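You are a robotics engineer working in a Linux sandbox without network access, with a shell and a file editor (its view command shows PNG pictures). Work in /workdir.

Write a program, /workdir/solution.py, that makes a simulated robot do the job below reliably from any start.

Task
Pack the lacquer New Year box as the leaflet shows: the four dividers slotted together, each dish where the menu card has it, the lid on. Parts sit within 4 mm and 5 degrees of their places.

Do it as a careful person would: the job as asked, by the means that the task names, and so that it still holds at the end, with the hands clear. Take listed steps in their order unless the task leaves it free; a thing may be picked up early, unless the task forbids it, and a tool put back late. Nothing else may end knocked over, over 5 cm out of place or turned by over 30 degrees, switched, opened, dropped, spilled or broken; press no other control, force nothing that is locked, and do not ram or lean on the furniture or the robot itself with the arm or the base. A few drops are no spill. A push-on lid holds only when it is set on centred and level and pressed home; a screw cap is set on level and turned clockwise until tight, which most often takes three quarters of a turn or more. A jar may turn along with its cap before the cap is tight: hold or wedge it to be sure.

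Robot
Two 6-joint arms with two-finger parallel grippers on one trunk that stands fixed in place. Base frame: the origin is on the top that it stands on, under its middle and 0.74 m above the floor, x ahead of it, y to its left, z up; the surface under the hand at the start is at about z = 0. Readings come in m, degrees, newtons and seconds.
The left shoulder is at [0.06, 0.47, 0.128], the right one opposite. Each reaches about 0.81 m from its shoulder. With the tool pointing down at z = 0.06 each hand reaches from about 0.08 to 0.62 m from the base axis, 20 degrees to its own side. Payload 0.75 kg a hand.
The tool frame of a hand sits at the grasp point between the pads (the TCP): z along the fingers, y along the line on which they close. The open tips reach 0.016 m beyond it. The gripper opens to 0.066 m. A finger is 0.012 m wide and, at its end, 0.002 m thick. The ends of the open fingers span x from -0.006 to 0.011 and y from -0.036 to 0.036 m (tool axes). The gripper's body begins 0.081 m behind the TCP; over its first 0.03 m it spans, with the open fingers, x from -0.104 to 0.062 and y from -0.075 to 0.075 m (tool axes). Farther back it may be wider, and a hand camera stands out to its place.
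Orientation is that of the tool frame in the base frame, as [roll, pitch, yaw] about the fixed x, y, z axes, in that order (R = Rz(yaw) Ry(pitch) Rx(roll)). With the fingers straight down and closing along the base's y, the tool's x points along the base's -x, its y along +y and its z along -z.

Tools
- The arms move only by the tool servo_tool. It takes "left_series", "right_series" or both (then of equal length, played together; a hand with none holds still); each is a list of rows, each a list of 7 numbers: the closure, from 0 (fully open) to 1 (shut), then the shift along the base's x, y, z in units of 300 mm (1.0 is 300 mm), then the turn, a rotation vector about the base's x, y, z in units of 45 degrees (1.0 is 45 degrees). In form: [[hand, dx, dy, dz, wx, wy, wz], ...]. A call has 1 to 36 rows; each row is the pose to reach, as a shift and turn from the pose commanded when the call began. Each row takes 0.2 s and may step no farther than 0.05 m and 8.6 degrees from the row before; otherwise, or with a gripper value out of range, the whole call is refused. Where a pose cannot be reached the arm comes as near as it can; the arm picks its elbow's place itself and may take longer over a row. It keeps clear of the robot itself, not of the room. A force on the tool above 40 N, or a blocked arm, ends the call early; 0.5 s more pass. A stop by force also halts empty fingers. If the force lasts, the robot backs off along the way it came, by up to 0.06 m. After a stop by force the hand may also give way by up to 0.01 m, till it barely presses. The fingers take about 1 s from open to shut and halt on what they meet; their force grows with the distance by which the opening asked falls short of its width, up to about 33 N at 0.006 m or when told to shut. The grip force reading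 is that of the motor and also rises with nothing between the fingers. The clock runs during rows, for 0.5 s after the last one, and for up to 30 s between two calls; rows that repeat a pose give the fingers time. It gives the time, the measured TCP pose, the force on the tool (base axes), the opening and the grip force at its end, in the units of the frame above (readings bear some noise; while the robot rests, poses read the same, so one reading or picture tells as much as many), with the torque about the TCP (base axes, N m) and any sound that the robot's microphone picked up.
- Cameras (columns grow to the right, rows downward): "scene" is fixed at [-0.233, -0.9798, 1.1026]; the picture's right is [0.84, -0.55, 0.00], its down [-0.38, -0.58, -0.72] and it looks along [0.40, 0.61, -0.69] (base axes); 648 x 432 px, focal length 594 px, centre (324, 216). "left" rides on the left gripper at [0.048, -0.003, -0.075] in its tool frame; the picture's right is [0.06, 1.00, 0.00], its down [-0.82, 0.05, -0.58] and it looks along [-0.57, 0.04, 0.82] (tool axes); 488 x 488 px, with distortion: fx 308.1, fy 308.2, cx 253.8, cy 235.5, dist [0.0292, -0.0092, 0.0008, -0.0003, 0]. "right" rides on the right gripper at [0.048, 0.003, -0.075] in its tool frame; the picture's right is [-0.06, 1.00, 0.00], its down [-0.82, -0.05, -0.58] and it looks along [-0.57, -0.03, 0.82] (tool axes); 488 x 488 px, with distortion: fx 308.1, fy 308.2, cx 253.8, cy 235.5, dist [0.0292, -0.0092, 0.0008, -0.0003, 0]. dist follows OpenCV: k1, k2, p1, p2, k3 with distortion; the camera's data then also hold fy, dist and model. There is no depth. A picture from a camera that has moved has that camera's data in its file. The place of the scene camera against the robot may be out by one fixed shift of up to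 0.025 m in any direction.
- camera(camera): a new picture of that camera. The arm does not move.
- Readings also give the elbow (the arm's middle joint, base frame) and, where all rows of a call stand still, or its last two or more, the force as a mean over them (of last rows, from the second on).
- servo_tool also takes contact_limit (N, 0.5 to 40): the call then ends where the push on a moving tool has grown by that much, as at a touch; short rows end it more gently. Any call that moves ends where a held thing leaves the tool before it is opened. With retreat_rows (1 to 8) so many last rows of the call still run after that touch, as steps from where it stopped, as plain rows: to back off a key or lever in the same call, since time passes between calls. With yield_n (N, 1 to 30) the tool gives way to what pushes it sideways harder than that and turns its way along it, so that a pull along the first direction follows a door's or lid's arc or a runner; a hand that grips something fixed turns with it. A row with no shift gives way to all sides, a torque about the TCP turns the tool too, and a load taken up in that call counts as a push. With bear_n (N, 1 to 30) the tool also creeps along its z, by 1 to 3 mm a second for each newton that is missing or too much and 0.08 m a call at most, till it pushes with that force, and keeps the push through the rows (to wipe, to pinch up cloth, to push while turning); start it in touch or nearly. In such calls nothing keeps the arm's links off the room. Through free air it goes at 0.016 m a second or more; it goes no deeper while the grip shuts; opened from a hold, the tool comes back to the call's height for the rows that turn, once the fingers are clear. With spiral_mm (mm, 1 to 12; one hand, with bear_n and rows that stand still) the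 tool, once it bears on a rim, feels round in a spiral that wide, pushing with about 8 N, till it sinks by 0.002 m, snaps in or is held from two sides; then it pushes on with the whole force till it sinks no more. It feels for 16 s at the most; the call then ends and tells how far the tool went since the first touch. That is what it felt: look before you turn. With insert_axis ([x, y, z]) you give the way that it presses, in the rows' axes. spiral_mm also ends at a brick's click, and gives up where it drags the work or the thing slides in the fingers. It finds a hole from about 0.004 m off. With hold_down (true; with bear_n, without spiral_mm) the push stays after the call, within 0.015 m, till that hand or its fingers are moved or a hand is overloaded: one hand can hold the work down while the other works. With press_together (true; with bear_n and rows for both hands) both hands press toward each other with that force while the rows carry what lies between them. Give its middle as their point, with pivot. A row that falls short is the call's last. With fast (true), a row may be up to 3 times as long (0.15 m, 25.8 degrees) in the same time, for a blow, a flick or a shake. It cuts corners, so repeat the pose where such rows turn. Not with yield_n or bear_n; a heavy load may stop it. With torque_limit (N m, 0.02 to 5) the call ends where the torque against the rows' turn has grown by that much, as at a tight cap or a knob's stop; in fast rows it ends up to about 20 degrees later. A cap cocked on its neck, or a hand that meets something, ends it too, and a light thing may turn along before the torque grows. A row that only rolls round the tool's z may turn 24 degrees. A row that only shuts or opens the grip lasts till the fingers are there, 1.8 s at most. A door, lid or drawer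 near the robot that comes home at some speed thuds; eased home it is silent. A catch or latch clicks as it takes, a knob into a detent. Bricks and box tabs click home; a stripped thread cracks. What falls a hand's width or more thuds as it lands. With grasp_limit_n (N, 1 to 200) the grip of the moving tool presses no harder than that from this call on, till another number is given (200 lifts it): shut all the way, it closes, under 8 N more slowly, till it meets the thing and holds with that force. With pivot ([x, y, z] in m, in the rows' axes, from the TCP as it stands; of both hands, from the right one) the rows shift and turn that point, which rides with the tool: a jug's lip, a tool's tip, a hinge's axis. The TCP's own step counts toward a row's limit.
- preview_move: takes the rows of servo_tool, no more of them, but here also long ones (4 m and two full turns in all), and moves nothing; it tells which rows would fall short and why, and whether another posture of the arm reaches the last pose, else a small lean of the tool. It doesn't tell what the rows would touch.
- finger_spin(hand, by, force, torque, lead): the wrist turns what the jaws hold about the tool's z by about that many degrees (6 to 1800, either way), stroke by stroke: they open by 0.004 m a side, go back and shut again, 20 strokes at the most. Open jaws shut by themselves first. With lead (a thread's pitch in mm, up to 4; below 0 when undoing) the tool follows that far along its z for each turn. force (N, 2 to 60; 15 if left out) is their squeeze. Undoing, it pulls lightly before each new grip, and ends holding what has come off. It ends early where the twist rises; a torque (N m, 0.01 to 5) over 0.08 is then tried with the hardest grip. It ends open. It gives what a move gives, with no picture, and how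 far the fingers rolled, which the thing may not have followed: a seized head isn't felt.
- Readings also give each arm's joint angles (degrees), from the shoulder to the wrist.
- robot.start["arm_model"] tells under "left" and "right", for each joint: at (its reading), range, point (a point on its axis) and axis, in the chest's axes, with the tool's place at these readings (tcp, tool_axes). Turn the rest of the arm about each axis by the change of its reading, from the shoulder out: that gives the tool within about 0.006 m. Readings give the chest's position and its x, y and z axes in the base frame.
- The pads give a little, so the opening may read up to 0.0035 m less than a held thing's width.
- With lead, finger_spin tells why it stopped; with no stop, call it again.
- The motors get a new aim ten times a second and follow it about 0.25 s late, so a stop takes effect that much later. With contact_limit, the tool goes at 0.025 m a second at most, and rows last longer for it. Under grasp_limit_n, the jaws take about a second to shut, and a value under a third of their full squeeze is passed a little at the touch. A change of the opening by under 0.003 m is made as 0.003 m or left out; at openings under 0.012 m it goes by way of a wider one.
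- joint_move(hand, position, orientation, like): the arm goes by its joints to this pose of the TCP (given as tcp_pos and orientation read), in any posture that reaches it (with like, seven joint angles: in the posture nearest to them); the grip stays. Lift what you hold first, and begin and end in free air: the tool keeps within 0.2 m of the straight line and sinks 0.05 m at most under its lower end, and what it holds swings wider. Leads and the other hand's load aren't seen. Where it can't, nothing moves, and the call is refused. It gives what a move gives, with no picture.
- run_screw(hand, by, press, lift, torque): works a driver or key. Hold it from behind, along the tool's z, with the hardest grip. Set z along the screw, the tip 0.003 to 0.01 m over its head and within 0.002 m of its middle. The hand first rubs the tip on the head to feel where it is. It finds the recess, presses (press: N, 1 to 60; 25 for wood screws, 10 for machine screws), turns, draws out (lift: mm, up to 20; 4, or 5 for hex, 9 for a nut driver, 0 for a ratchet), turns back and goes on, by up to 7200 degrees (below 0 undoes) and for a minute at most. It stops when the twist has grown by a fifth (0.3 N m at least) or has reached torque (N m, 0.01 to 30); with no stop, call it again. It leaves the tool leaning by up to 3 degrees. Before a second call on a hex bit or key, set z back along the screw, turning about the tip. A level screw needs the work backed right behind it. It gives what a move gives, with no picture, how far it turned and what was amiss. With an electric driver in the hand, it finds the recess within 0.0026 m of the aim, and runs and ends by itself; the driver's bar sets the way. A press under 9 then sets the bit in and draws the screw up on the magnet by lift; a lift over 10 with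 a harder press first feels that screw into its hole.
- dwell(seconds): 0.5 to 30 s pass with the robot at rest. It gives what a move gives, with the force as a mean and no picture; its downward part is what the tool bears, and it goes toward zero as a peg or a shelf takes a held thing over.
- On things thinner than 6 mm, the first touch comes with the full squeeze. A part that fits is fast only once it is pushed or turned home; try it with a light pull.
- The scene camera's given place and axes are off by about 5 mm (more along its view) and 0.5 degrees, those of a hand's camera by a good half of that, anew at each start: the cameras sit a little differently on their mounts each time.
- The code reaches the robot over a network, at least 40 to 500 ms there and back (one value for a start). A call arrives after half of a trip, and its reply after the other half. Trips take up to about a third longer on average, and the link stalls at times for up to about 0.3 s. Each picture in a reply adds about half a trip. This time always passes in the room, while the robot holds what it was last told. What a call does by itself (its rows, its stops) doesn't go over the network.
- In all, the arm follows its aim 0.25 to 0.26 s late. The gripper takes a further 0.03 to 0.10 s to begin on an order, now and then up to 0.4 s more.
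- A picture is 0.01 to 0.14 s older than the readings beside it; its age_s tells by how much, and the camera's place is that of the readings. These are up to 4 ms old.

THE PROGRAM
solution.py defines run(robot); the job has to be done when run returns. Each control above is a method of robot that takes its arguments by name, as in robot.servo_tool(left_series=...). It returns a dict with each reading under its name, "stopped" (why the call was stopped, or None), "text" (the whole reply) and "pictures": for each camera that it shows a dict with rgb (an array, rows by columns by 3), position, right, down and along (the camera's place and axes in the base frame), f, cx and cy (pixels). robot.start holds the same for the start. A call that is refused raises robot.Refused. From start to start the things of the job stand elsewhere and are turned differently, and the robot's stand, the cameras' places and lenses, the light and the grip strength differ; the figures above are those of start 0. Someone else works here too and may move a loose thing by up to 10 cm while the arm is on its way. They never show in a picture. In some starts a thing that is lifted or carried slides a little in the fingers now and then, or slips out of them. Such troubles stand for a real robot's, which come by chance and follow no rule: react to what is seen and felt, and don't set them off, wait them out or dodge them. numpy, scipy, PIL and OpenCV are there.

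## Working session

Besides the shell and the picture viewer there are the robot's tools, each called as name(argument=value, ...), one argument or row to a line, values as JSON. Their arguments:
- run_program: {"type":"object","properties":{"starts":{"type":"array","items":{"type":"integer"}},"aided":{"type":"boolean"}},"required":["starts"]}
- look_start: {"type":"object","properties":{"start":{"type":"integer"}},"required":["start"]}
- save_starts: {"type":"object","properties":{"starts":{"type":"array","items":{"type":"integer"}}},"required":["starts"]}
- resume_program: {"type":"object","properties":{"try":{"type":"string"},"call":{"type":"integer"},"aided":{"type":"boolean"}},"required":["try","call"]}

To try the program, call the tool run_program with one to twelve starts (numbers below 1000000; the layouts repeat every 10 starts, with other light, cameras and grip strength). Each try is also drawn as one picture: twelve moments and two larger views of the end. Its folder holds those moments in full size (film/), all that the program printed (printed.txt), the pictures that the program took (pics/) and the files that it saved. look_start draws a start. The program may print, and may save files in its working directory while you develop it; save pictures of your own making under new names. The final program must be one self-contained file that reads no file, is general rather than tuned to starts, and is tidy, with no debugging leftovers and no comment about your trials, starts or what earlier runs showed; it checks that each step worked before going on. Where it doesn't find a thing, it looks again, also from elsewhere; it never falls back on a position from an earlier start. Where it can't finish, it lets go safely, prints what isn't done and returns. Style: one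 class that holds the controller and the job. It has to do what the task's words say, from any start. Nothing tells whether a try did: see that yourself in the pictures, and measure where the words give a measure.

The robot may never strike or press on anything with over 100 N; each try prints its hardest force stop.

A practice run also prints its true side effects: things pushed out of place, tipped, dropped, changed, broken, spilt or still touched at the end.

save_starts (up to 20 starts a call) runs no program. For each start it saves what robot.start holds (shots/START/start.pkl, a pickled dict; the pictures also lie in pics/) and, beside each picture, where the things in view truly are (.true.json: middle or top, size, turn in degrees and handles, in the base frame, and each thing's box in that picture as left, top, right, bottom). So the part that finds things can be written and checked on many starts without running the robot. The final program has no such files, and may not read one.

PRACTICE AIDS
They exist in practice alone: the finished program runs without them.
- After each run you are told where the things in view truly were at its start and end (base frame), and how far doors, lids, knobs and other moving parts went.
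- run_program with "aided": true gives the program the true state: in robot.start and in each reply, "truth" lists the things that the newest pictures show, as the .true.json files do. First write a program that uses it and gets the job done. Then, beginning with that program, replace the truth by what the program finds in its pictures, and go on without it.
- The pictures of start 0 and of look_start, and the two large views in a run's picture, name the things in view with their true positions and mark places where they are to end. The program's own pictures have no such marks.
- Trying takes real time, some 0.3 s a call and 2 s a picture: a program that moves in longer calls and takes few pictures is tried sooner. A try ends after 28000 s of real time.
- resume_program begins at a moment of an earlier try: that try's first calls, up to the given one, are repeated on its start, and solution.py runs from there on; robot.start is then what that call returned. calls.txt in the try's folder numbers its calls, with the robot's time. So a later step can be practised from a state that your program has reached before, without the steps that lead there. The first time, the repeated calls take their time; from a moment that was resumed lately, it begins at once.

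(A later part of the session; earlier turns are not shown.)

```bash
cd /workdir; ls; cat build.sh res.sh; wc -l src/*.py; cat src/c_ctl.py
```

```text
__pycache__
an1.py
an10.py
an11.py
an12.py
an13.py
an14.py
an15.py
an16.py
an17.py
an18.py
an19.py
an2.py
an20.py
an21.py
an22.py
an23.py
an24.py
an25.py
an26.py
an27.py
an28.py
an29.py
an3.py
an30.py
an31.py
an4.py
an5.py
an6.py
an7.py
an8.py
an9.py
build.sh
core.py
dev0.py
dev_solution.py
dishset.pkl
dishset2.pkl
dropset.py
dv.py
ed.py
ev.py
exp_drop.py
final.py
kin.py
main.py
mont.py
pics
rel.py
res.sh
runs
see.py
shots
solution.py
spy.py
src
src_018
src_023
start0
tip.py
tip2.py
v
vis.py
zoom.py
cat /workdir/src/[a-z]_*.py > /workdir/main.py
python3 - <<'P'
import re
L=[l for l in open('/workdir/main.py') if not l.rstrip().endswith('# dev') and not l.strip().startswith('self.note(')]
s=''.join(L).replace(', pixels=pixels[good])',')')
s=re.sub(r'\n{4,}','\n\n\n',s)
open('/workdir/final.py','w').write(s)
P
# usage: res.sh checkpoint 'python statements'
cat > /workdir/solution.py <<P
import sys; sys.path.insert(0,'/workdir')
from spy import *
import traceback
def run(robot):
    sys.stdout=open('out.txt','w',buffering=1); s=Dev(robot,'/workdir/runs/$1'); t=time.time()
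    try:
$(echo "${2:-s.work()}" | sed 's/^/        /')
    except Exception: traceback.print_exc(file=sys.stdout)
    finally: s.save(); print('WALL',time.time()-t)
P
  289 src/a_geom.py
  380 src/b_vision.py
  873 src/c_ctl.py
 1542 total


class Packer:
    """The controller of both arms and the job."""

    def __init__(self, robot):
        self.robot = robot
        self.arms = {name: make_arm(robot.start, name) for name in HANDS}
        self.left, self.right = self.arms["left"], self.arms["right"]
        self.read(robot.start)
        for arm in self.arms.values():
            arm.command = arm.q.copy()
        self.box = self.lid = self.rack = self.menu = None
        self.dividers, self.dishes, self.packed, self.covered = 0, {}, {}, False
        self.shifts, self.missed = Counter(), flat(0.3, 0.1)

    def work(self):
        """Does the steps in the leaflet's order; if one cannot be done, says what is left."""
        steps = [("find the box and the lid", self.survey_right), ("read the menu card", self.survey_menu)]
        steps += [("fit divider %d" % (number + 1), self.pack_divider, number) for number in range(len(SEATS))]
        steps += [("fill cell %d of the menu card" % (cell + 1), self.pack_dish, cell) for cell in ORDER]
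        steps += [("check the dishes", self.check_dishes), ("put the lid on", self.put_lid)]
        del steps[:self.skip]  # dev
        try:
            while steps:
                self.attempt(*steps[0][1:])
                self.mark(steps[0][0])  # dev
                del steps[0]
        except (Trouble, self.robot.Refused) as trouble:
            print("Stopped: %s. Not done: %s." % (trouble, ", ".join(step[0] for step in steps)))
        for arm in self.arms.values():
            with suppress(Trouble, self.robot.Refused):
                self.park(arm)

    def attempt(self, step, *what):
        """Does a step; after trouble it frees the hands and begins that step anew."""
        for left in reversed(range(TRIES)):
            try:
                return step(*what)
            except (Trouble, self.robot.Refused) as trouble:
                self.note("TROUBLE", trouble)
                for arm in self.arms.values():
                    self.let_go(arm)
                if not left:
                    raise trouble

    def let_go(self, arm):
        """Puts a thing that is held in the air back where it was taken, and brings the empty hand up."""
        with suppress(Trouble):
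            if arm.held is not None and arm.taken is not None:
                self.travel(arm, flat(z=0.035) @ arm.taken)
                self.approach(arm, arm.taken, 0.03, 0.018, 0.003)
                self.lower(arm, arm.taken, 0.014, -0.002)
        with suppress(Trouble):
            if arm.held is not None or tool_pose(arm)[2, 3] < 0.11:
                self.release(arm)

    # ------------------------------------------------------------ moving

    def read(self, reply):
        """Takes over the readings; the tool's pose refines the rounded joint angles."""
        weights = np.array([1e4] * 3 + [1500.0] * 3)
        for name, arm in self.arms.items():
            q = np.radians(reply[name + "_joint angles"])[JOINTS]
            turn = Rotation.from_euler("xyz", reply[name + "_orientation"], degrees=True).as_matrix()
            state = chain(arm, q)
            J = jacobian(*state) * weights[:, None]
            miss = gap(state[0], pose(turn, reply[name + "_tcp_pos"])) * weights
            arm.q = q + np.linalg.solve(J.T @ J + 1500 ** 2 * np.eye(6), J.T @ miss)
            arm.width = reply[name + "_width"]

    def send(self, arm, commands, **options):
        """Plays joint commands as rows. False if the arm fell short of them."""
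        rows = [arm.command]
        for command in commands:
            step, last = gap(*chain(arm, [rows[-1], command])[0]), rows[-1]
            parts = int(max(np.linalg.norm(step[:3]) / 0.045, np.linalg.norm(step[3:]) / 0.135)) + 1
            rows += [last + (command - last) * (part + 1) / parts for part in range(parts)]
        for first in range(0, len(rows) - 1, 36):
            base, *poses = chain(arm, rows[first:first + 37])[0]
            series = [[float(arm.closure), *(gap(base, T) / ROW_UNITS).tolist()] for T in poses]
            reply = self.robot.servo_tool(**{arm.name + "_series": series}, **options)
            self.read(reply)
            arm.command = rows[first + len(poses)].copy()
            short = reply["stopped"] or "out of reach" in reply["text"]
            if short:
                arm.command = arm.q + lag_matrix(arm, arm.q) @ arm.lag[:18]
                arm.lag_cov[:6, :6] += np.diag([0.01] * 3 + [0.03] * 3) ** 2
            if arm.held is not None and ("left the tool" in reply["text"] or arm.width < arm.span / 2):
                arm.held, self.missed = None, tool_pose(arm)
                raise Trouble("a part slipped out of the %s hand" % arm.name)
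            if reply["stopped"]:
                raise Trouble("the %s arm met something" % arm.name)
            if short:
                return False
        return True

    def move(self, arm, goal, step=0.04, free=True):
        """Goes straight to goal, leading each joint by its friction; in free air it learns that lead."""
        end, start, here = reach(arm, goal, 1.5), arm.q.copy(), tool_pose(arm)
        if end is None:
            raise Trouble("a pose is out of the %s arm's reach" % arm.name)
        shift = goal[:3, 3] - here[:3, 3]
        count = int(1.4 * max(np.linalg.norm(shift) / step, abs(end - start).max() / (3 * step))) + 1
        slack = arm.command - arm.q - lag_matrix(arm, arm.q) @ arm.lag[:18]
        commands, sides, q = [], np.zeros(6), start
        shares = np.linspace(0, 1, count + 1)[1:]
        for ahead in route(arm, goal, end, shares ** 2 * (3 - 2 * shares)):
            moving = abs(ahead - q) > np.radians(0.03)
            sides, q = np.where(moving, np.sign(ahead - q), sides), np.where(moving, ahead, q)
            commands.append(q + lag_matrix(arm, q) @ arm.lag[:18] + np.where(sides, sides * arm.lag[18:], slack))
        if self.send(arm, commands + commands[-1:]) and free:
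            self.learn(arm, sides, start)
        return gap(tool_pose(arm), goal)

    def learn(self, arm, sides, start):
        """Kalman update of the lead from the joints that were driven in the last move."""
        travel = np.linalg.norm(arm.q - start)
        arm.lag_cov += np.diag(np.r_[np.zeros(6), [np.radians(0.06) ** 2 + (0.003 * travel) ** 2] * 6,
                                     np.zeros(6), [np.radians(0.015) ** 2] * 6])
        H = np.hstack([lag_matrix(arm, arm.q), np.diag(sides)])[sides != 0]
        miss = (arm.command - arm.q)[sides != 0] - H @ arm.lag
        noise = np.radians(0.08 + 0.1 * min(travel, 1.0)) ** 2 + (0.3 * miss) ** 2
        gain = arm.lag_cov @ H.T @ np.linalg.inv(H @ arm.lag_cov @ H.T + np.diag(noise))
        arm.lag = arm.lag + gain @ miss
        arm.lag[18:] = np.maximum(arm.lag[18:], 0)
        arm.lag_cov = arm.lag_cov - gain @ H @ arm.lag_cov

    def settle(self, arm, goal, within, step=0.04):
        """Moves, then corrects until the tool is at goal; a degree counts as 1.5 mm."""
        for _ in range(4):
            miss = self.move(arm, goal, step)
            if max(np.linalg.norm(miss[:3]), 0.086 * np.linalg.norm(miss[3:])) < within:
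                break
        self.note("settle", _, miss * 1e3)
        if np.linalg.norm(miss[:3]) > 0.006:
            raise Trouble("the %s hand did not get to its place" % arm.name)

    def approach(self, arm, goal, top, bottom, within, radius=0.0):
        """Comes down toward goal in short steps through free air, and again until it keeps to the vertical."""
        for _ in range(4):
            for height in np.linspace(top, bottom, 4):
                miss = self.move(arm, flat(z=height) @ goal, 0.008)
                if miss[2] < -0.008:
                    raise Trouble("something is in the way of the %s hand" % arm.name)
            self.note("approach", miss * 1e3)
            if np.linalg.norm(miss[:2]) + radius * abs(miss[5]) < within and abs(miss[2]) < 0.0015:
                return

    def lower(self, arm, goal, top, bottom):
        """Lowers the held thing from top to bottom above goal or until it rests; gives the height that it came to."""
        arm.taken = None
        for height in [*np.arange(top, bottom + 0.002, -0.004), bottom]:
            miss = self.move(arm, flat(z=height) @ goal, 0.004, free=False)
            if miss[2] < -0.003:
                break
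        self.note("lower", height, miss * 1e3)
        return height - miss[2]

    def press_home(self, arm, goal, top, bottom):
        """Lowers the held thing into its seat; if it rests on an edge, feels around for the way in."""
        middle = goal @ arm.held
        height = self.lower(arm, goal, top, bottom - 0.004)
        for x, y, yaw in WIGGLES:
            if height < bottom + 0.003:
                break
            height = self.lower(arm, middle @ flat(x, y, 0, yaw) @ inverse(arm.held), height + 0.003, bottom - 0.004)

    def is_clear(self, arm, goal):
        """Whether the arm can come down to goal without meeting the robot itself, with a little room to spare."""
        inward = arm.points[0, :2] - goal[:2, 3]
        q = reach(arm, flat(*0.003 * inward / np.linalg.norm(inward)) @ goal)
        if q is None:
            return False
        base, middle, last = chain(arm, [arm.command, (arm.q + q) / 2, q + lag_matrix(arm, q) @ arm.lag[:18]])[0]
        rows = [[arm.closure, *(gap(base, T) / ROW_UNITS).tolist()]
                for T in (flat(z=0.06) @ middle, flat(z=0.1) @ last, last)]
        return "short" not in self.robot.preview_move(**{arm.name + "_series": rows})["text"]

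    def fingers(self, arm, width, force=200):
        arm.closure = float(np.clip(1 - width / OPEN, 0, 1))
        self.send(arm, [arm.command] * 2, grasp_limit_n=force)

    def hold(self, arm, T, span, force=200):
        """Shuts the fingers on the thing at T, which is span wide and gets centred between them."""
        taken = tool_pose(arm)
        self.fingers(arm, 0, force)
        self.note("width", arm.width)
        if abs(arm.width - span) > 0.0015 + 0.03 * span:
            raise Trouble("the %s hand missed its grip" % arm.name)
        arm.held, arm.span, arm.taken = inverse(taken) @ T, span, taken
        up = arm.held[:3, 2]
        arm.held[1, 3] = -up[1] * (0.01 - arm.held[2, 3]) / up[2]

    def release(self, arm):
        """Eases off, opens the fingers a little and draws them back along their length."""
        if arm.held is not None:
            self.move(arm, flat(z=-0.001) @ tool_pose(arm), free=False)
        arm.held = None
        if arm.closure == 1:
            self.fingers(arm, max(arm.width + 0.0075, 0.015))
        for back, step in ((0.02, 0.01), (0.035, 0.04)):
            goal = tool_pose(arm) @ flat(z=-back)
            self.move(arm, self.above(arm, goal, goal[2, 3]), step)

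    def above(self, arm, T, height):
        """T raised to height, and drawn in toward the shoulder as far as the reach asks."""
        inward = arm.points[0, :2] - T[:2, 3]
        for back in np.arange(0, 0.1, 0.01):
            raised = flat(*back * inward / np.linalg.norm(inward), height - T[2, 3]) @ T
            if reach(arm, raised) is not None:
                break
        return raised

    def travel(self, arm, goal, height=0.12):
        """Rises to height if lower, crosses over, and comes down to goal."""
        here = tool_pose(arm)
        if here[2, 3] < height - 0.01:
            self.move(arm, self.above(arm, here, height))
        if goal[2, 3] < height - 0.01:
            self.move(arm, self.above(arm, goal, height))
        self.move(arm, goal)

    # ------------------------------------------------------------ looking and calibrating

    def look(self, arm):
        return make_view(self.robot.camera(camera=arm.name)["pictures"][arm.name], arm)

    def viewpoint(self, arm, target, yaw, pitch, roll, distance):
        """The nearest safe pose to the wanted one from which the camera has target in sight, or None."""
        for change in (0, 10, -10, 20, -20, -30, -40):
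            for further in (0, 0.04, -0.04, 0.08, 0.14):
                T = hand_pose([0, 0, 0], yaw, pitch + change, roll)
                T[:3, 3] = target - T[:3, :3] @ (SIGHT * (distance + further) + MOUNTS[arm.name][:3])
                around = np.linalg.norm(T[:2, 3] - arm.points[0, :2])
                if (T[2, 3] > 0.12 and T[0, 3] < 0.43 and around > 0.16 and np.linalg.norm(T[:2, 3]) > 0.2
                        and reach(arm, T, 8) is not None):
                    return T
        return None

    def find_square(self, view, thing, near=None):
        """Pose of the box or the lid in this view, or None; near is where it last was."""
        spot, model = (spot_box, box_edges) if thing == "box" else (spot_lid, lid_edges)
        score, guess = spot(view, *(((0.35, -0.2), 0.5) if near is None else (near[:2, 3], 0.27)))
        if score < 0.2:
            return None
        found = fit(view, guess, model, [0.02] * 3 + [0.08] * 3, (30, 18, 10, 6, 3, 2, 2))
        return found if found.count > 45 and found.share > 0.45 else None

    def calibrate(self, arm, sightings):
        """Finds the arm's errors and the things' places that explain the sightings, and each one's misfit."""
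        names = sorted({name for name, _ in sightings})
        places = {name: level(tool_pose(arm, found.q) @ arm.mount @ found.local) for name, found in sightings}
        postures, size = np.array([found.q for _, found in sightings]), 6 * len(sightings)
        spread = np.r_[ERROR_SPREAD, [0.3] * 3 * len(names)]

        def things(x):
            return {name: places[name] @ flat(a, b, 0, np.degrees(c))
                    for name, (a, b, c) in zip(names, x[18:].reshape(-1, 3))}
< truncated lines 349-686 >
...name, grip):
        """Closes in on a dish, measuring it anew at each stage, and grips it; gives the place where it stood."""
        def goal(back):
            return dish_pinch(self.dishes[name], grip.yaw, grip.lean) @ flat(z=-back)

        self.travel(arm, self.above(arm, goal(0.06), goal(0.06)[2, 3]))
        self.fingers(arm, grip.width)
        self.follow_dish(arm, name, 0.012)
        self.settle(arm, goal(0.026), 0.0015)
        self.follow_dish(arm, name, 0.003)
        self.settle(arm, goal(0), 0.0012, 0.015)
        self.hold(arm, self.follow_dish(arm, name, 0.004), DISH_GRIP, DISH_SQUEEZE)
        return self.dishes.pop(name)

    def set_dish(self, arm, name, grip, target):
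        """Carries the held dish to target, or just lifts it across if that is close by, and sets it down."""
        goal = hand_pose([0, 0, 0], grip.yaw, grip.lean)
        goal[:3, 3] = target[:3, 3] - (goal @ arm.held)[:3, 3]
        if apart(tool_pose(arm) @ arm.held, target) > 0.018:
            self.move(arm, self.above(arm, tool_pose(arm), 0.08), 0.02)
            self.travel(arm, self.above(arm, goal, goal[2, 3] + 0.06))
            self.look(arm)  # dev
            self.settle(arm, flat(z=0.035) @ goal, 0.002, 0.02)
            self.approach(arm, goal, 0.028, 0.014, 0.0012)
        else:
            self.move(arm, flat(z=0.012) @ tool_pose(arm), 0.01)
            self.approach(arm, goal, 0.016, 0.007, 0.0008)
        self.dishes[name] = target
        self.lower(arm, goal, min(tool_pose(arm)[2, 3] - goal[2, 3] - 0.004, 0.01), -0.003)
        self.look(arm)  # dev
        self.release(arm)
        self.follow_dish(arm, name, 0.035)

    def plan_dish(self, name, cell):
        """The next move for a dish: to its cell or, if the right arm cannot do that, to a spot between the arms."""
        source = self.dishes[name]
        if np.linalg.norm(source[:2, 3] - self.right.points[0, :2]) < 0.63:
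            self.make_way(self.right)
            plan = self.dish_plan(self.right, name, source, cell, (0, -15, 15, -25))
            if plan:
                return plan
        for arm in (self.left, self.right):
            self.make_way(arm)
            for spot in self.free_spots(name):
                plan = self.dish_plan(arm, name, source, spot, (0, -15, -25, -35))
                if plan:
                    return plan
        raise Trouble("there is no room to grip the %s dish" % name)

    def in_cell(self, name, place, cell, slack=0.0):
        """Whether a dish is close enough to the middle of its cell; each try to centre it loosens that a little."""
        return apart(place, self.box @ cell) < min(0.002 + slack + 0.0004 * self.shifts[name], 0.0033)

    def pack_dish(self, number):
        """Brings the dish that the menu card has at this number into its cell."""
        name, cell = self.menu[number], flat(*CELLS[number])
        for _ in range(7):
            if name not in self.dishes:
                self.find_dish(name)
            source = self.dishes[name]
            if self.in_cell(name, source, cell):
                del self.dishes[name]
                self.packed[name] = cell
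                return
            close = apart(source, self.box @ cell) < 0.015
            self.shifts[name] += close
            plan = self.plan_dish(name, self.box @ cell)
            self.note("plan", name, plan.arm.name, self.dishes[name][:2, 3], plan.target[:2, 3], plan.take.lean, *[(round(g.yaw), round(float(g.room) * 1e3, 1)) for g in (plan.take, plan.put)])
            place = self.take_dish(plan.arm, name, plan.take)
            if close and plan.target[2, 3] > 0:
                plan.put, plan.target = plan.take, flat(*(place - source)[:2, 3]) @ plan.target
            self.set_dish(plan.arm, name, plan.put, plan.target)
            if plan.target[2, 3] > 0:
                place = self.see_dish(self.locate("box"), name, self.dishes[name], 0.01, 0.65)
                if place is not None:
                    self.dishes[name] = place
        raise Trouble("the %s dish is not in its cell" % name)

    def check_dishes(self):
        """Looks over the full box, and sets right any dish that has shifted."""
        for number in ORDER:
            if self.menu[number] not in self.packed:
                self.pack_dish(number)
        unseen, self.packed = self.packed, {}
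        for yaw in (0, 90, 45, 135, -45):
            view = unseen and self.inspect(self.right, self.box[:2, 3], (heading(self.box) + yaw, 15, 0, 0.25))
            for name, cell in list(unseen.items()) if view and self.track(view, "box") else ():
                place = self.see_dish(view, name, self.box @ cell, 0.02, 0.6)
                if place is not None and self.in_cell(name, place, unseen.pop(name), 0.0007):
                    self.packed[name] = cell
                elif place is not None:
                    self.dishes[name] = place
        self.missed = self.box
        if len(self.packed) < len(CELLS):
            raise Trouble("a dish has shifted in its cell")

    # ------------------------------------------------------------ a dish that has gone astray

    def nearest_arm(self, place):
        return min(self.arms.values(), key=lambda arm: np.linalg.norm(place[:2] - arm.points[0, :2]))

    def look_round(self, place, distance):
        """Pictures of a place from as many as four sides."""
        arm = self.nearest_arm(place)
        self.make_way(arm)
        views = (self.inspect(arm, place, (outward(arm, place) + yaw, pitch, 0, distance)) for yaw, pitch in ROUND_VIEWS)
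        return list(islice(filter(None, views), 4))

    def likely_places(self, name):
        """Yields places where the middle of a dish may be, looking ever farther from where it went missing."""
        if name in self.dishes:
            yield apply(self.dishes.pop(name), [0, 0, DISH_MIDDLE])
        missed = self.missed[:2, 3]
        for place in [missed] + sorted(SEARCH_PLACES, key=lambda place: np.linalg.norm(place - missed)):
            views, matches = self.look_round(place, 0.27), []
            for centre in block(place, 0.08, [0], 0.08):
                top = 0.075 if extent(self.box, centre) < BOX_HALF + 0.04 else 0.026
                middles = block(centre, 0.04, np.arange(0.019, top, 0.003), 0.0025)
                for T in self.other_dishes(name):
                    middles = middles[np.linalg.norm(middles - apply(T, [0, 0, DISH_MIDDLE]), axis=1) > 0.034]
                if len(middles):
                    matches.append(match_dish(views, name, self.box, middles, directions(70)))
            for match in sorted(matches, key=lambda match: -match.score)[:2]:
                self.note("likely", name, place, match.score, match.pose[:3, 3])
                if match.score > 0.45:
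                    yield match.pose[:3, 3]

    def examine(self, name, near):
        """Looks at a dish from close by. If it stands properly its place is noted; else gives its pose, or None."""
        views = self.look_round(near, 0.2)
        floor = flat(*near[:2], BOX_FLOOR * (extent(self.box, near) < BOX_HALF))
        places = [T for T in (self.see_dish(view, name, floor, 0.02, 0.68) for view in views) if T is not None]
        if 2 * len(places) > len(views):
            self.dishes[name] = places[0]
            return None
        heights = np.arange(max(near[2] - 0.014, 0.016), near[2] + 0.014, 0.002)
        rough = match_dish(views, name, self.box, block(near, 0.014, heights, 0.002), directions(150)).pose
        middles, axes = block(rough[:2, 3], 0.003, rough[2, 3] + np.linspace(-0.003, 0.003, 13), 0.0005), directions(2500)
        match = match_dish(views, name, self.box, middles, axes[axes @ rough[:3, 2] > 0.965])
        self.note("examine", name, len(views), match.score, match.pose[:3, 3] * 1e3, match.pose[:3, 2])
        return match.pose if match.score > 0.68 else None

    def find_dish(self, name):
        """Searches for a dish until it stands where it can be taken; one that has tipped over is stood up."""
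        self.survey_dishes()
        for _ in range(6):
            for near in self.likely_places(name):
                dish = self.examine(name, near)
                if name in self.dishes:
                    return
                if dish is not None:
                    self.stand_up(name, dish)
                    break
            else:
                raise Trouble("the %s dish was not found" % name)
        raise Trouble("the %s dish could not be stood up" % name)

    def tipped_grip(self, arm, name, dish):
        """A grip across a tipped dish: a deep one with room, from which the hand can turn it far toward upright."""
        grips = []
        for spin, turn in product(range(0, 360, 15), range(-180, 180, 10)):
            middle = dish @ flat(z=DISH_WAIST, yaw=spin) @ twist([0, 0, 0, 0, np.radians(180 + turn), 0])
            if middle[2, 2] < -0.62 and abs(middle[2, 1]) < 0.45:
                tilt = max(abs(turn - np.clip(turn, -45, 35)), 15)
                for depth, width in product((0.008, 0.001, -0.005, -0.009), (0.064, 0.053)):
                    goal = middle @ flat(-0.004, 0, depth - TIP)
                    room = min(self.room(goal, width, name), 0.006)
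                    cost = tilt / 60 - 60 * depth - 150 * room - 20 * width + 0.5 * middle[2, 2] + abs(middle[2, 1])
                    if room > 0.0005:
                        grips.append(Record(cost=cost, goal=goal, middle=middle, turn=turn, depth=depth, width=width,
                                            room=room))
        for grip in sorted(grips, key=lambda grip: grip.cost):
            if reach(arm, flat(z=0.04) @ grip.goal) is not None and self.is_clear(arm, grip.goal):
                return grip
        return None

    def upright_goal(self, arm, name, grip):
        """Where to put a dish that is held by this grip, turned as far toward upright as the hand can lean."""
        spots = self.free_spots(name)
        for lean in sorted(range(-55, 45, 5), key=lambda lean: max(abs(lean - grip.turn), 15) + 0.01 * abs(lean)):
            height = DISH_WAIST * np.cos(np.radians(lean - grip.turn))
            height -= apply(twist([0, 0, 0, 0, np.radians(lean - grip.turn), 0]), DISH_RINGS)[..., 2].min()
            for spot, yaw in product(spots, (0, 30, -30, 60, -60, 90, -90, 120, -120, 150, -150)):
                goal = pinch([*spot[:2, 3], height], outward(arm, spot[:2, 3]) + yaw, lean, grip.depth)
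                if (self.room(goal, 0.056, name) > 0.003 and reach(arm, flat(z=0.06) @ goal) is not None
                        and self.is_clear(arm, goal)):
                    self.note("upright goal", lean, yaw, "tilt", lean - grip.turn, spot[:2, 3])
                    return goal, spot
        raise Trouble("there is no room to stand the %s dish up" % name)

    def stand_up(self, name, dish):
        """Takes a tipped dish, turns it toward upright and puts it on a free spot of the table."""
        first = self.nearest_arm(dish[:3, 3])
        for arm in sorted(self.arms.values(), key=lambda arm: arm is not first):
            self.make_way(arm)
            grip = self.tipped_grip(arm, name, dish)
            if grip:
                break
        else:
            raise Trouble("there is no room to grip the tipped %s dish" % name)
        self.note("tipped grip", arm.name, grip.turn, grip.depth, grip.width, grip.room, grip.middle[2, :3])
        goal, spot = self.upright_goal(arm, name, grip)
        up = np.array([0, 0, 1]) - grip.goal[2, 1] * grip.goal[:3, 1]
        self.missed = dish
        self.travel(arm, self.above(arm, flat(*0.05 * up) @ grip.goal, grip.goal[2, 3] + 0.07))
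        self.fingers(arm, grip.width)
        self.settle(arm, flat(*0.03 * up) @ grip.goal, 0.001)
        self.look(arm)  # dev
        self.settle(arm, grip.goal, 0.0012, 0.01)
        self.look(arm)  # dev
        self.hold(arm, grip.middle, 0.0435, 2 * DISH_SQUEEZE)
        self.move(arm, flat(*0.03 * up) @ grip.goal, 0.015)
        self.look(arm)  # dev
        self.travel(arm, self.above(arm, hand_pose(goal[:3, 3], heading(goal)), 0.12))
        self.move(arm, flat(z=0.06) @ goal)
        self.settle(arm, flat(z=0.018) @ goal, 0.003, 0.02)
        self.dishes[name] = self.missed = spot
        self.lower(arm, goal, 0.012, -0.004)
        self.look(arm)  # dev
        self.release(arm)

    # ------------------------------------------------------------ the lid

    def lid_on_box(self):
        """The lid's full pose if it lies on the box, else None."""
        for yaw in (45, 0):
            view = self.inspect(self.right, self.box[:2, 3], (heading(self.box) + yaw, 5, 0, 0.28))
            score, guess = spot_lid(view, self.box[:2, 3], 0.2, LID_SEAT) if view else (0, None)
            if score > 0.2 and apart(guess, self.box) < 0.06:
                found = fit(view, guess, lid_edges, [0.01] * 3 + [0.05] * 3, (18, 10, 6, 3, 2, 2))
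                self.note("lid on box", score, found.count, found.share, untwist(inverse(self.box @ flat(z=LID_SEAT)) @ found.pose) * 1e3)
                if found.count > 45 and found.share > 0.45:
                    return found.pose
        return None

    def put_lid(self):
        """Takes the lid by its knob, from the table or from where it lies askew on the box, and seats it."""
        arm = self.right
        self.make_way(arm)
        lid = self.lid_on_box() if self.covered else None
        if lid is None:
            self.locate("box")
            self.locate("lid")
            self.travel(arm, flat(z=0.07) @ knob_pinch(self.lid))
            if not self.track(self.look(arm), "lid"):
                raise Trouble("the lid is not where it was")
            lid = self.lid
        grip = knob_pinch(lid)
        self.travel(arm, self.above(arm, grip, grip[2, 3] + 0.05))
        self.fingers(arm, 0.05)
        self.settle(arm, flat(z=0.025) @ grip, 0.0015)
        self.settle(arm, grip, 0.001, 0.015)
        self.hold(arm, level(lid, lid[2, 3]), KNOB_GRIP)
        goal = self.box @ flat(z=LID_SEAT) @ inverse(arm.held)
        self.move(arm, self.above(arm, grip, goal[2, 3] + 0.035), 0.02)
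        self.look(arm)  # dev
        self.covered, shift = True, goal[:3, 3] - grip[:3, 3]
        self.move(arm, flat(min(shift[0], 0), 0.1 * shift[1], shift[2] + 0.035) @ grip, 0.02)
        self.move(arm, flat(z=0.035) @ goal, 0.025)
        self.approach(arm, goal, 0.031, 0.019, 0.001, 0.1)
        self.look(arm)  # dev
        self.press_home(arm, goal, 0.015, 0)
        self.look(arm)  # dev
        self.release(arm)
        lid = self.lid_on_box()
        if lid is None or apply(lid, OUTWARD * BOX_HALF)[:, 2].max() > LID_SEAT + 0.003:
            raise Trouble("the lid does not sit on the box")

    skip = 0  # dev
    def mark(self, *what):  # dev
        pass  # dev
    def note(self, *what):  # dev
        pass  # dev


def run(robot):
    Packer(robot).work()
```

```bash
cd /workdir; sed -n 255,600p src/c_ctl.py
```

```text
        spread = np.r_[ERROR_SPREAD, [0.3] * 3 * len(names)]

        def things(x):
            return {name: places[name] @ flat(a, b, 0, np.degrees(c))
                    for name, (a, b, c) in zip(names, x[18:].reshape(-1, 3))}

        def misfit(x):
            offsets, mount, base = arm_errors(arm, x)
            cameras, at = base @ chain(arm, postures + offsets)[0] @ mount, things(x)
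            seen = [found.root @ untwist(inverse(camera @ found.local) @ at[name]) + found.rest
                    for camera, (name, found) in zip(cameras, sightings)]
            return np.concatenate(seen + [x / spread])

        x = np.r_[arm.errors, np.zeros(3 * len(names))]
        for tolerance in (1e3, 30, 10, 5, 5, 5):
            miss = misfit(x)
            J = np.array([misfit(x + d) - miss for d in np.eye(len(x)) * 1e-6]).T / 1e-6
            misfits = np.linalg.norm(miss[:size].reshape(-1, 6), axis=1)
            weights = np.r_[np.repeat(1 / np.sqrt(1 + (misfits / tolerance) ** 2), 6), np.ones(len(miss) - size)]
            x = x - np.linalg.lstsq(J * weights[:, None], miss * weights, rcond=None)[0]
        arm.errors = x[:18]
        arm.offsets, arm.mount, arm.base = arm_errors(arm, x)
        shift = self.box @ inverse(things(x)["box"]) if arm is self.left else np.eye(4)
        arm.base = shift @ arm.base
        return {name: shift @ T for name, T in things(x).items()}, misfits

    def inspect(self, arm, target, angles):
        """A picture of target from (yaw, pitch, roll, distance), or None if there is no such viewpoint."""
        goal = self.viewpoint(arm, np.r_[target[:2], 0.03], *angles)
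        if goal is None:
            return None
        self.travel(arm, goal)
        if arm.closure:
            self.fingers(arm, OPEN)
        return self.look(arm)

    def park(self, arm):
        goal = hand_pose([0.25, 0.35, 0.22] if arm is self.left else [0.3, -0.38, 0.2])
        if apart(tool_pose(arm), goal) > 0.02:
            self.travel(arm, goal)

    def make_way(self, arm):
        self.park(self.left if arm is self.right else self.right)

    def survey_right(self):
        """Finds the box and the lid, and calibrates the right arm on them."""
        arm, sightings, things = self.right, [], {}
        self.make_way(arm)
        for thing, searches, angles in (
                ("box", [(0.35, -0.17), (0.35, -0.35), (0.33, 0.0)],
                 [(100, 25, 0, 0.24), (130, 5, -10, 0.24), (50, -5, 12, 0.24), (-40, 15, -10, 0.22)]),
                ("lid", [(0.45, -0.45), (0.35, -0.55), (0.45, -0.25)],
                 [(65, 15, 10, 0.22), (45, 0, -12, 0.2), (0, 25, 0, 0.2), (-35, 0, 12, 0.22), (-65, 10, -8, 0.22)])):
            pending = [(place, (yaw, 12, 0, 0.3)) for yaw in (0, 45, -30) for place in searches]
            while pending:
                place, angle = pending.pop(0)
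                view = self.inspect(arm, things[thing][:2, 3] if place is None else place, angle)
                found = view and self.find_square(view, thing, things.get(thing))
                if found:
                    if thing not in things:
                        pending = [(None, angle) for angle in angles]
                    sightings.append((thing, found))
                    things, misfits = self.calibrate(arm, sightings)
                    arm.calibrated = len(sightings) >= 4
            if thing not in things:
                raise Trouble("the %s was not found" % thing)
        self.note("right", misfits.round(1))
        if (misfits < 8).sum() < 6:
            raise Trouble("the right arm could not be calibrated")
        self.box, self.lid = things["box"], things["lid"]

    def survey_menu(self):
        for aside in (0.02, 0.08, -0.04, 0.15, -0.1, 0.25):
            for x, z, pitch in ((0.35, 0.16, -20), (0.39, 0.18, -25)):
                self.travel(self.right, hand_pose([x, self.lid[1, 3] + aside, z], 0, pitch))
                self.menu = read_menu(self.look(self.right), self.lid[1, 3] + aside)
                if self.menu:
                    return
        raise Trouble("the menu card could not be read")

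    def track(self, view, thing):
        """Checks the place of the box or the lid in a view and updates it; False if it is not seen there."""
        model = box_edges if thing == "box" else lid_edges
        found = fit(view, getattr(self, thing), model, PLANAR, (6, 3, 2, 2))
        self.note("track", thing, found.count, found.share, untwist(inverse(getattr(self, thing)) @ found.pose)[[0, 1, 5]] * 1e3)
        if found.count < 30 or found.share < 0.5:
            return False
        setattr(self, thing, level(found.pose))
        return True

    def locate(self, thing):
        """A picture of the box or the lid from above; searches for it if it is not where it was."""
        self.make_way(self.right)
        for yaw, pitch, distance in ((45, 5, 0.24), (0, 12, 0.3), (90, 15, 0.28), (45, 5, 0.26)):
            near = getattr(self, thing)
            view = self.inspect(self.right, near[:2, 3], (heading(near) + yaw, pitch, 0, distance))
            if view and self.track(view, thing):
                return view
            found = view and self.find_square(view, thing, near)
            if found:
                self.note("MOVED", thing, untwist(inverse(near) @ found.pose) * 1e3)
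                setattr(self, thing, level(found.pose))
        raise Trouble("the %s was lost from sight" % thing)

    # ------------------------------------------------------------ the dividers

    def find_rack(self, slots):
        """Looks for the row of dividers that are still in the rack."""
        for place, yaw in (((0.23, -0.41), 90), ((0.23, -0.33), 50), ((0.25, -0.52), 90), ((0.23, -0.41), 0)):
            view = self.inspect(self.right, place, (yaw, 20, 0, 0.28))
            if view:
                score, rack = spot_dividers(view, place, 0.2, range(-180, 180, 3), slots, (self.box, self.lid))
                self.note("rack", score, rack[:2, 3], heading(rack))
                if score > 0.33:
                    return rack
        raise Trouble("the dividers were not found")

    def find_divider(self, slots):
        """Measures, from straight above, the first of the dividers that are left in the rack."""
        arm, (at, colour) = self.right, next(iter(slots.items()))
        guess, self.rack = (self.find_rack(slots) if self.rack is None else self.rack) @ flat(at, 0, RACK_FLOOR), None
        above = hand_pose([0, 0, 0], along(guess), 28)
        above[:3, 3] = guess[:3, 3] + [0, 0, 0.235] - above[:3, :3] @ arm.mount[:3, 3]
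        self.travel(arm, above)
        self.fingers(arm, OPEN)
        view, model = self.look(arm), divider_edges(colour)
        found = fit(view, guess, model, [0.004, 0.001, 0.0002, 0.002, 0.002, 0.05], (8, 5, 3))
        shift, clarity = lengthwise(view, found.pose, colour, 0.035)
        found = fit(view, found.pose @ flat(0, shift), model, [0.002, 0.0001, 0.0002, 0.002, 0.002, 0.02], (2, 2))
        self.note("divider", found.count, found.share, shift, clarity, untwist(inverse(guess) @ found.pose) * 1e3)
        if found.count < 35 or clarity < 0.9:
            raise Trouble("a %s divider is not in its place in the rack" % colour)
        self.rack = level(found.pose @ flat(-at))
        return level(found.pose, RACK_FLOOR)

    def divider_grip(self, divider):
        """A grip in the middle or, next to the arm's own foot, one toward an end, leaning outward if need be."""
        arm = self.right
        if (divider[:2, 3] - arm.points[0, :2]) @ divider[:2, 1] < 0:
            divider = divider @ flat(yaw=180)
        grips = [pinch(apply(divider, [0, 0, 0.014]), along(divider), 0, 0.008)]
        grips += [pinch(apply(end, [0, offset, 0.014 + 0.1 * max(offset - 0.02, 0)]), heading(end) + 90 * side,
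                        lean * side, 0.008)
                  for offset, lean in OFF_CENTRE for end in (divider, divider @ flat(yaw=180)) for side in (-1, 1)]
        for grip in grips:
            if self.is_clear(arm, grip):
                self.note("grip", (inverse(divider) @ grip)[1, 3], heading(grip), grip[:3, 2])
                return grip
        raise Trouble("a divider stands too near the arm's foot")

    def take_divider(self, slots):
        arm, divider = self.right, self.find_divider(slots)
        self.fingers(arm, 0.018)
        grip = self.divider_grip(divider)
        away = grip[:2, 3] - arm.points[0, :2]
        aside = flat(*away * max(0.24 / np.linalg.norm(away) - 1, 0), 0.09) @ grip
        self.move(arm, aside)
        self.move(arm, flat(z=0.06) @ grip)
        self.settle(arm, flat(z=0.025) @ grip, 0.0015)
        self.settle(arm, grip, 0.001, 0.01)
        self.hold(arm, divider, DIVIDER_GRIP)
        view, model = self.look(arm), divider_edges(next(iter(slots.values())))
        found = fit(view, view.tool @ arm.held, model, [0.002, 1e-4, 1e-4, 1e-3, 0.002, 0.02], (10, 5, 3, 2))
        self.note("in hand", found.count, untwist(inverse(view.tool @ arm.held) @ found.pose) * 1e3)
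        if found.count >= 12:
            arm.held = inverse(view.tool) @ found.pose
        self.move(arm, flat(z=0.025) @ grip, 0.01)
        self.move(arm, flat(z=0.08) @ grip)
        self.move(arm, aside)

    def set_divider(self, seat):
        """Lowers the held divider into the box askew, so that its ends clear the walls, then squares and seats it."""
        arm, held = self.right, self.right.held

        def goal(seat, height=0.0, askew=0.0):
            return self.box @ seat @ flat(z=height, yaw=askew) @ inverse(held)

        seats = [T for T in (seat, seat @ flat(yaw=180))
                 if all(reach(arm, goal(T, *stage)) is not None for stage in ((0, 0), (0.04, 0), (0.075, 15)))]
        if not seats:
            raise Trouble("a divider's seat is out of reach")
        seat = min(seats, key=lambda T: abs(wrap(heading(goal(T)) - 45)))
        outline = apply(inverse(held), hand_outline(0) * [1, 0, 1])
        over_wall = outline[abs(abs(outline[:, 1]) - BOX_HALF) < 0.0075, 2].min(initial=1)
        bottom = max(BOX_TOP + 0.005 - BOX_FLOOR - over_wall, 0)
        self.note("bottom", bottom)
        self.travel(arm, goal(seat, 0.075, 15))
        self.look(arm)  # dev
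        self.settle(arm, goal(seat, 0.06, 15), 0.0015)
        self.settle(arm, goal(seat, 0.04, 15), 0.0008, 0.01)
        self.move(arm, goal(seat, 0.04), 0.01)
        self.approach(arm, goal(seat), 0.039, 0.028, 0.001, 0.1)
        self.dividers += 1
        self.press_home(arm, goal(seat), 0.024, bottom)
        self.look(arm)  # dev
        self.release(arm)

    def is_seated(self, seat, colour):
        """Whether the divider's top edge runs where it should, seen aslant; an end that sits high shows as a shift."""
        model = divider_edges(colour) if colour == "gold" else divider_outline
        for yaw in (45, 135, -45):
            view = self.inspect(self.right, seat[:2, 3], (heading(self.box) + yaw, -15, 0, 0.25))
            if view:
                found = fit(view, seat, model, [0.002, 1e-4, 1e-4, 1e-3, 1e-3, 0.02], (5, 3, 2))
                x, *_, turn = untwist(inverse(seat) @ found.pose)
                self.note("seated", found.count, found.share, x * 1e3, turn * 1e2)
                if found.count > 18 and found.share > 0.55 and abs(x) + 0.1 * abs(turn) < 0.0032:
                    return True
        return False

    def reseat(self, seat):
        """Takes hold of a divider that rests on the box's guides, which lines it up, and presses it down."""
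        arm, seat = self.right, self.box @ seat
        grip = pinch(apply(seat, [0, 0, 0.024]), along(seat), 0, 0.004)
        self.travel(arm, flat(z=0.05) @ grip)
        self.fingers(arm, 0.02)
        self.settle(arm, flat(z=0.035) @ grip, 0.0015)
        self.approach(arm, grip, 0.012, 0, 0.001, 0.1)
        self.hold(arm, seat @ flat(z=0.013), DIVIDER_GRIP)
        self.press_home(arm, seat @ inverse(arm.held), 0.009, 0)
        self.release(arm)

    def pack_divider(self, number):
        seat, slots = flat(*SEATS[number]), dict(list(RACK.items())[number:])
        self.locate("box")
        if self.dividers == number:
            self.take_divider(slots)
            self.set_divider(seat)
        else:
            self.reseat(seat)
        self.locate("box")
        if not self.is_seated(self.box @ seat, next(iter(slots.values()))):
            raise Trouble("a divider is not down in its guides")

    # ------------------------------------------------------------ the dishes

    def survey_dishes(self):
        """Finds the dishes on the table with the left hand's camera; the first time, it calibrates that arm."""
        arm, sightings, first = self.left, [], not self.left.calibrated
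        self.make_way(arm)
        for angles in ((-70, 0, 0, 0.3), (-100, 10, 10, 0.28), (-35, 0, -10, 0.28)) if first else ():
            view = self.inspect(arm, self.box[:2, 3], angles)
            found = view and self.find_square(view, "box", self.box)
            if found:
                sightings.append(("box", found))
                self.calibrate(arm, sightings)
        arm.calibrated = True
        wanted, places, looks = [name for name in DISHES if name not in self.packed], {}, {}
        for count, (target, angles) in enumerate(TABLE_VIEWS):
            view = self.inspect(arm, target, angles)
            for found in spot_dishes(view, flat(0.35, 0.08), 0.33, 0.5) if view else ():
                if extent(self.box, found.pose[:3, 3]) > BOX_HALF:
                    key = next((key for key, T in places.items() if apart(T, found.pose) < 0.025), str(len(places)))
                    places[key] = level(found.pose)
                    looks.setdefault(key, []).append(found.kinds)
                    sightings.append((key, bearing(view, found.pose)))
            if first and places:
                things, misfits = self.calibrate(arm, sightings)
                places = {key: things[key] for key in places}
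                self.note("left", misfits.round(1))
            if count >= 4 * first and places:
                unlike = np.array([np.median(kinds, 0) for kinds in looks.values()])
                unlike = unlike[:, [list(DISHES).index(name) for name in wanted]]
                self.dishes = {wanted[kind]: list(places.values())[place] for place, kind
                               in zip(*linear_sum_assignment(np.minimum(unlike, 6))) if unlike[place, kind] < 4.5}
                if len(self.dishes) == len(wanted):
                    return

    def other_dishes(self, name):
        places = {**self.dishes, **{other: self.box @ cell for other, cell in self.packed.items()}}
        return [T for other, T in places.items() if other != name]

    def room(self, goal, width, without):
        """The least distance from the hand at goal to the table, the box, the leaflet and the other dishes."""
        points = apply(goal, hand_outline(width))
        size, z = extent(self.box, points), points[:, 2]
        across = abs(abs(apply(inverse(self.box), points)[:, :2]) - SLOT).min(1) - DIVIDER[0] / 2
        gaps = [(np.maximum(BOX_INNER - size, size - BOX_HALF), z - BOX_TOP), (size - BOX_HALF, z - BOX_FLOOR),
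                (np.maximum(across, size - BOX_INNER), z - BOX_FLOOR - DIVIDER[2])]
        for T in self.other_dishes(without):
            gaps.append((np.linalg.norm(points[:, :2] - T[:2, 3], axis=1) - DISH_RADIUS, z - T[2, 3] - DISH_RIM - 0.004))
        leaflet = max(0.5, goal[0, 3] + 0.05) + 0.5 * z - points[:, 0]
        table = z - 0.1 * np.linalg.norm(points - goal[:3, 3], axis=1)
        return min(leaflet.min(), table.min(), np.max(gaps, axis=1).min())

    def dish_grip(self, arm, name, place, lean, width):
        """The grip with that lean on a dish at place that has the most room, and that room; or None."""
        grips = []
        for yaw in heading(self.box) + np.arange(0, 360, 15):
            grip = dish_pinch(place, yaw, lean)
            room = self.room(grip, width, name)
            grips.append((min(room, 0.008) - 1e-5 * abs(wrap(yaw - outward(arm, place[:2, 3]))), room, grip))
        for _, room, grip in sorted(grips, key=lambda grip: -grip[0]):
            if room > 0 and reach(arm, flat(z=0.04) @ grip) is not None and self.is_clear(arm, grip):
                return Record(room=room, yaw=heading(grip), lean=lean, width=width)
        return None

    def dish_plan(self, arm, name, source, target, leans):
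        """Grips with one lean, so that the dish stays level, for taking it at source and setting it at target."""
        best = None
        for lean in leans:
            take = self.dish_grip(arm, name, source, lean, 0.055 if source[2, 3] > 0.003 else 0.062)
            put = take and self.dish_grip(arm, name, target, lean, 0.052)
            if put and (best is None or min(take.room, put.room) > best.room):
                best = Record(arm=arm, take=take, put=put, target=target, room=min(take.room, put.room))
                if best.room > 0.004:
                    break
        return best

    def free_spots(self, name):
        """Places on the table that both arms reach, the best first."""
        spots = []
        for x, y, _ in (grid(0.14, 0.01) + [0.3, 0, 0]).reshape(-1, 3):
            room = min([apart(flat(x, y), T) - 0.065 for other, T in self.dishes.items() if other != name]
                       + [extent(self.box, [x, y, 0]) - BOX_HALF - 0.045, 0.025])
            far = max(np.linalg.norm(arm.points[0, :2] - [x, y]) for arm in self.arms.values())
            if room > 0 and far < 0.64:
                spots.append((min(room, 0.015) * 4 + room - max(far, 0.55) - 0.05 * abs(x - 0.25), x, y))
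        chosen = []
        for _, x, y in sorted(spots, reverse=True):
            if all(apart(flat(x, y), T) > 0.04 for T in chosen):
                chosen.append(flat(x, y))
        return chosen[:4]

    def see_dish(self, view, name, near, half, least):
        """Pose of this dish in the view, within half of near and on the same level; or None."""
        kind = list(DISHES).index(name)
        dishes = [found for found in spot_dishes(view, near, half, least) if found.kinds[kind] < found.kinds.min() + 1]
        found = max(dishes, key=lambda found: found.score - 0.1 * found.kinds[kind], default=None)
        self.note("see", name, *(found and (found.score, found.kinds[kind], found.kinds.min(), untwist(inverse(near) @ found.pose)[:2] * 1e3) or ()))
        return found and level(found.pose, near[2, 3])

    def follow_dish(self, arm, name, within):
        """Measures a dish again from where the hand is; trouble if it is not within that distance of its last place."""
        before = self.missed = self.dishes.pop(name)
        place = self.see_dish(self.look(arm), name, before, 0.035, 0.4)
        if place is not None:
            self.dishes[name] = place
        if place is None or apart(place, before) > within:
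            raise Trouble("the %s dish is not where it was" % name)
        return place

    def take_dish(self, arm, name, grip):
        """Closes in on a dish, measuring it anew at each stage, and grips it; gives the place where it stood."""
        def goal(back):
            return dish_pinch(self.dishes[name], grip.yaw, grip.lean) @ flat(z=-back)
```

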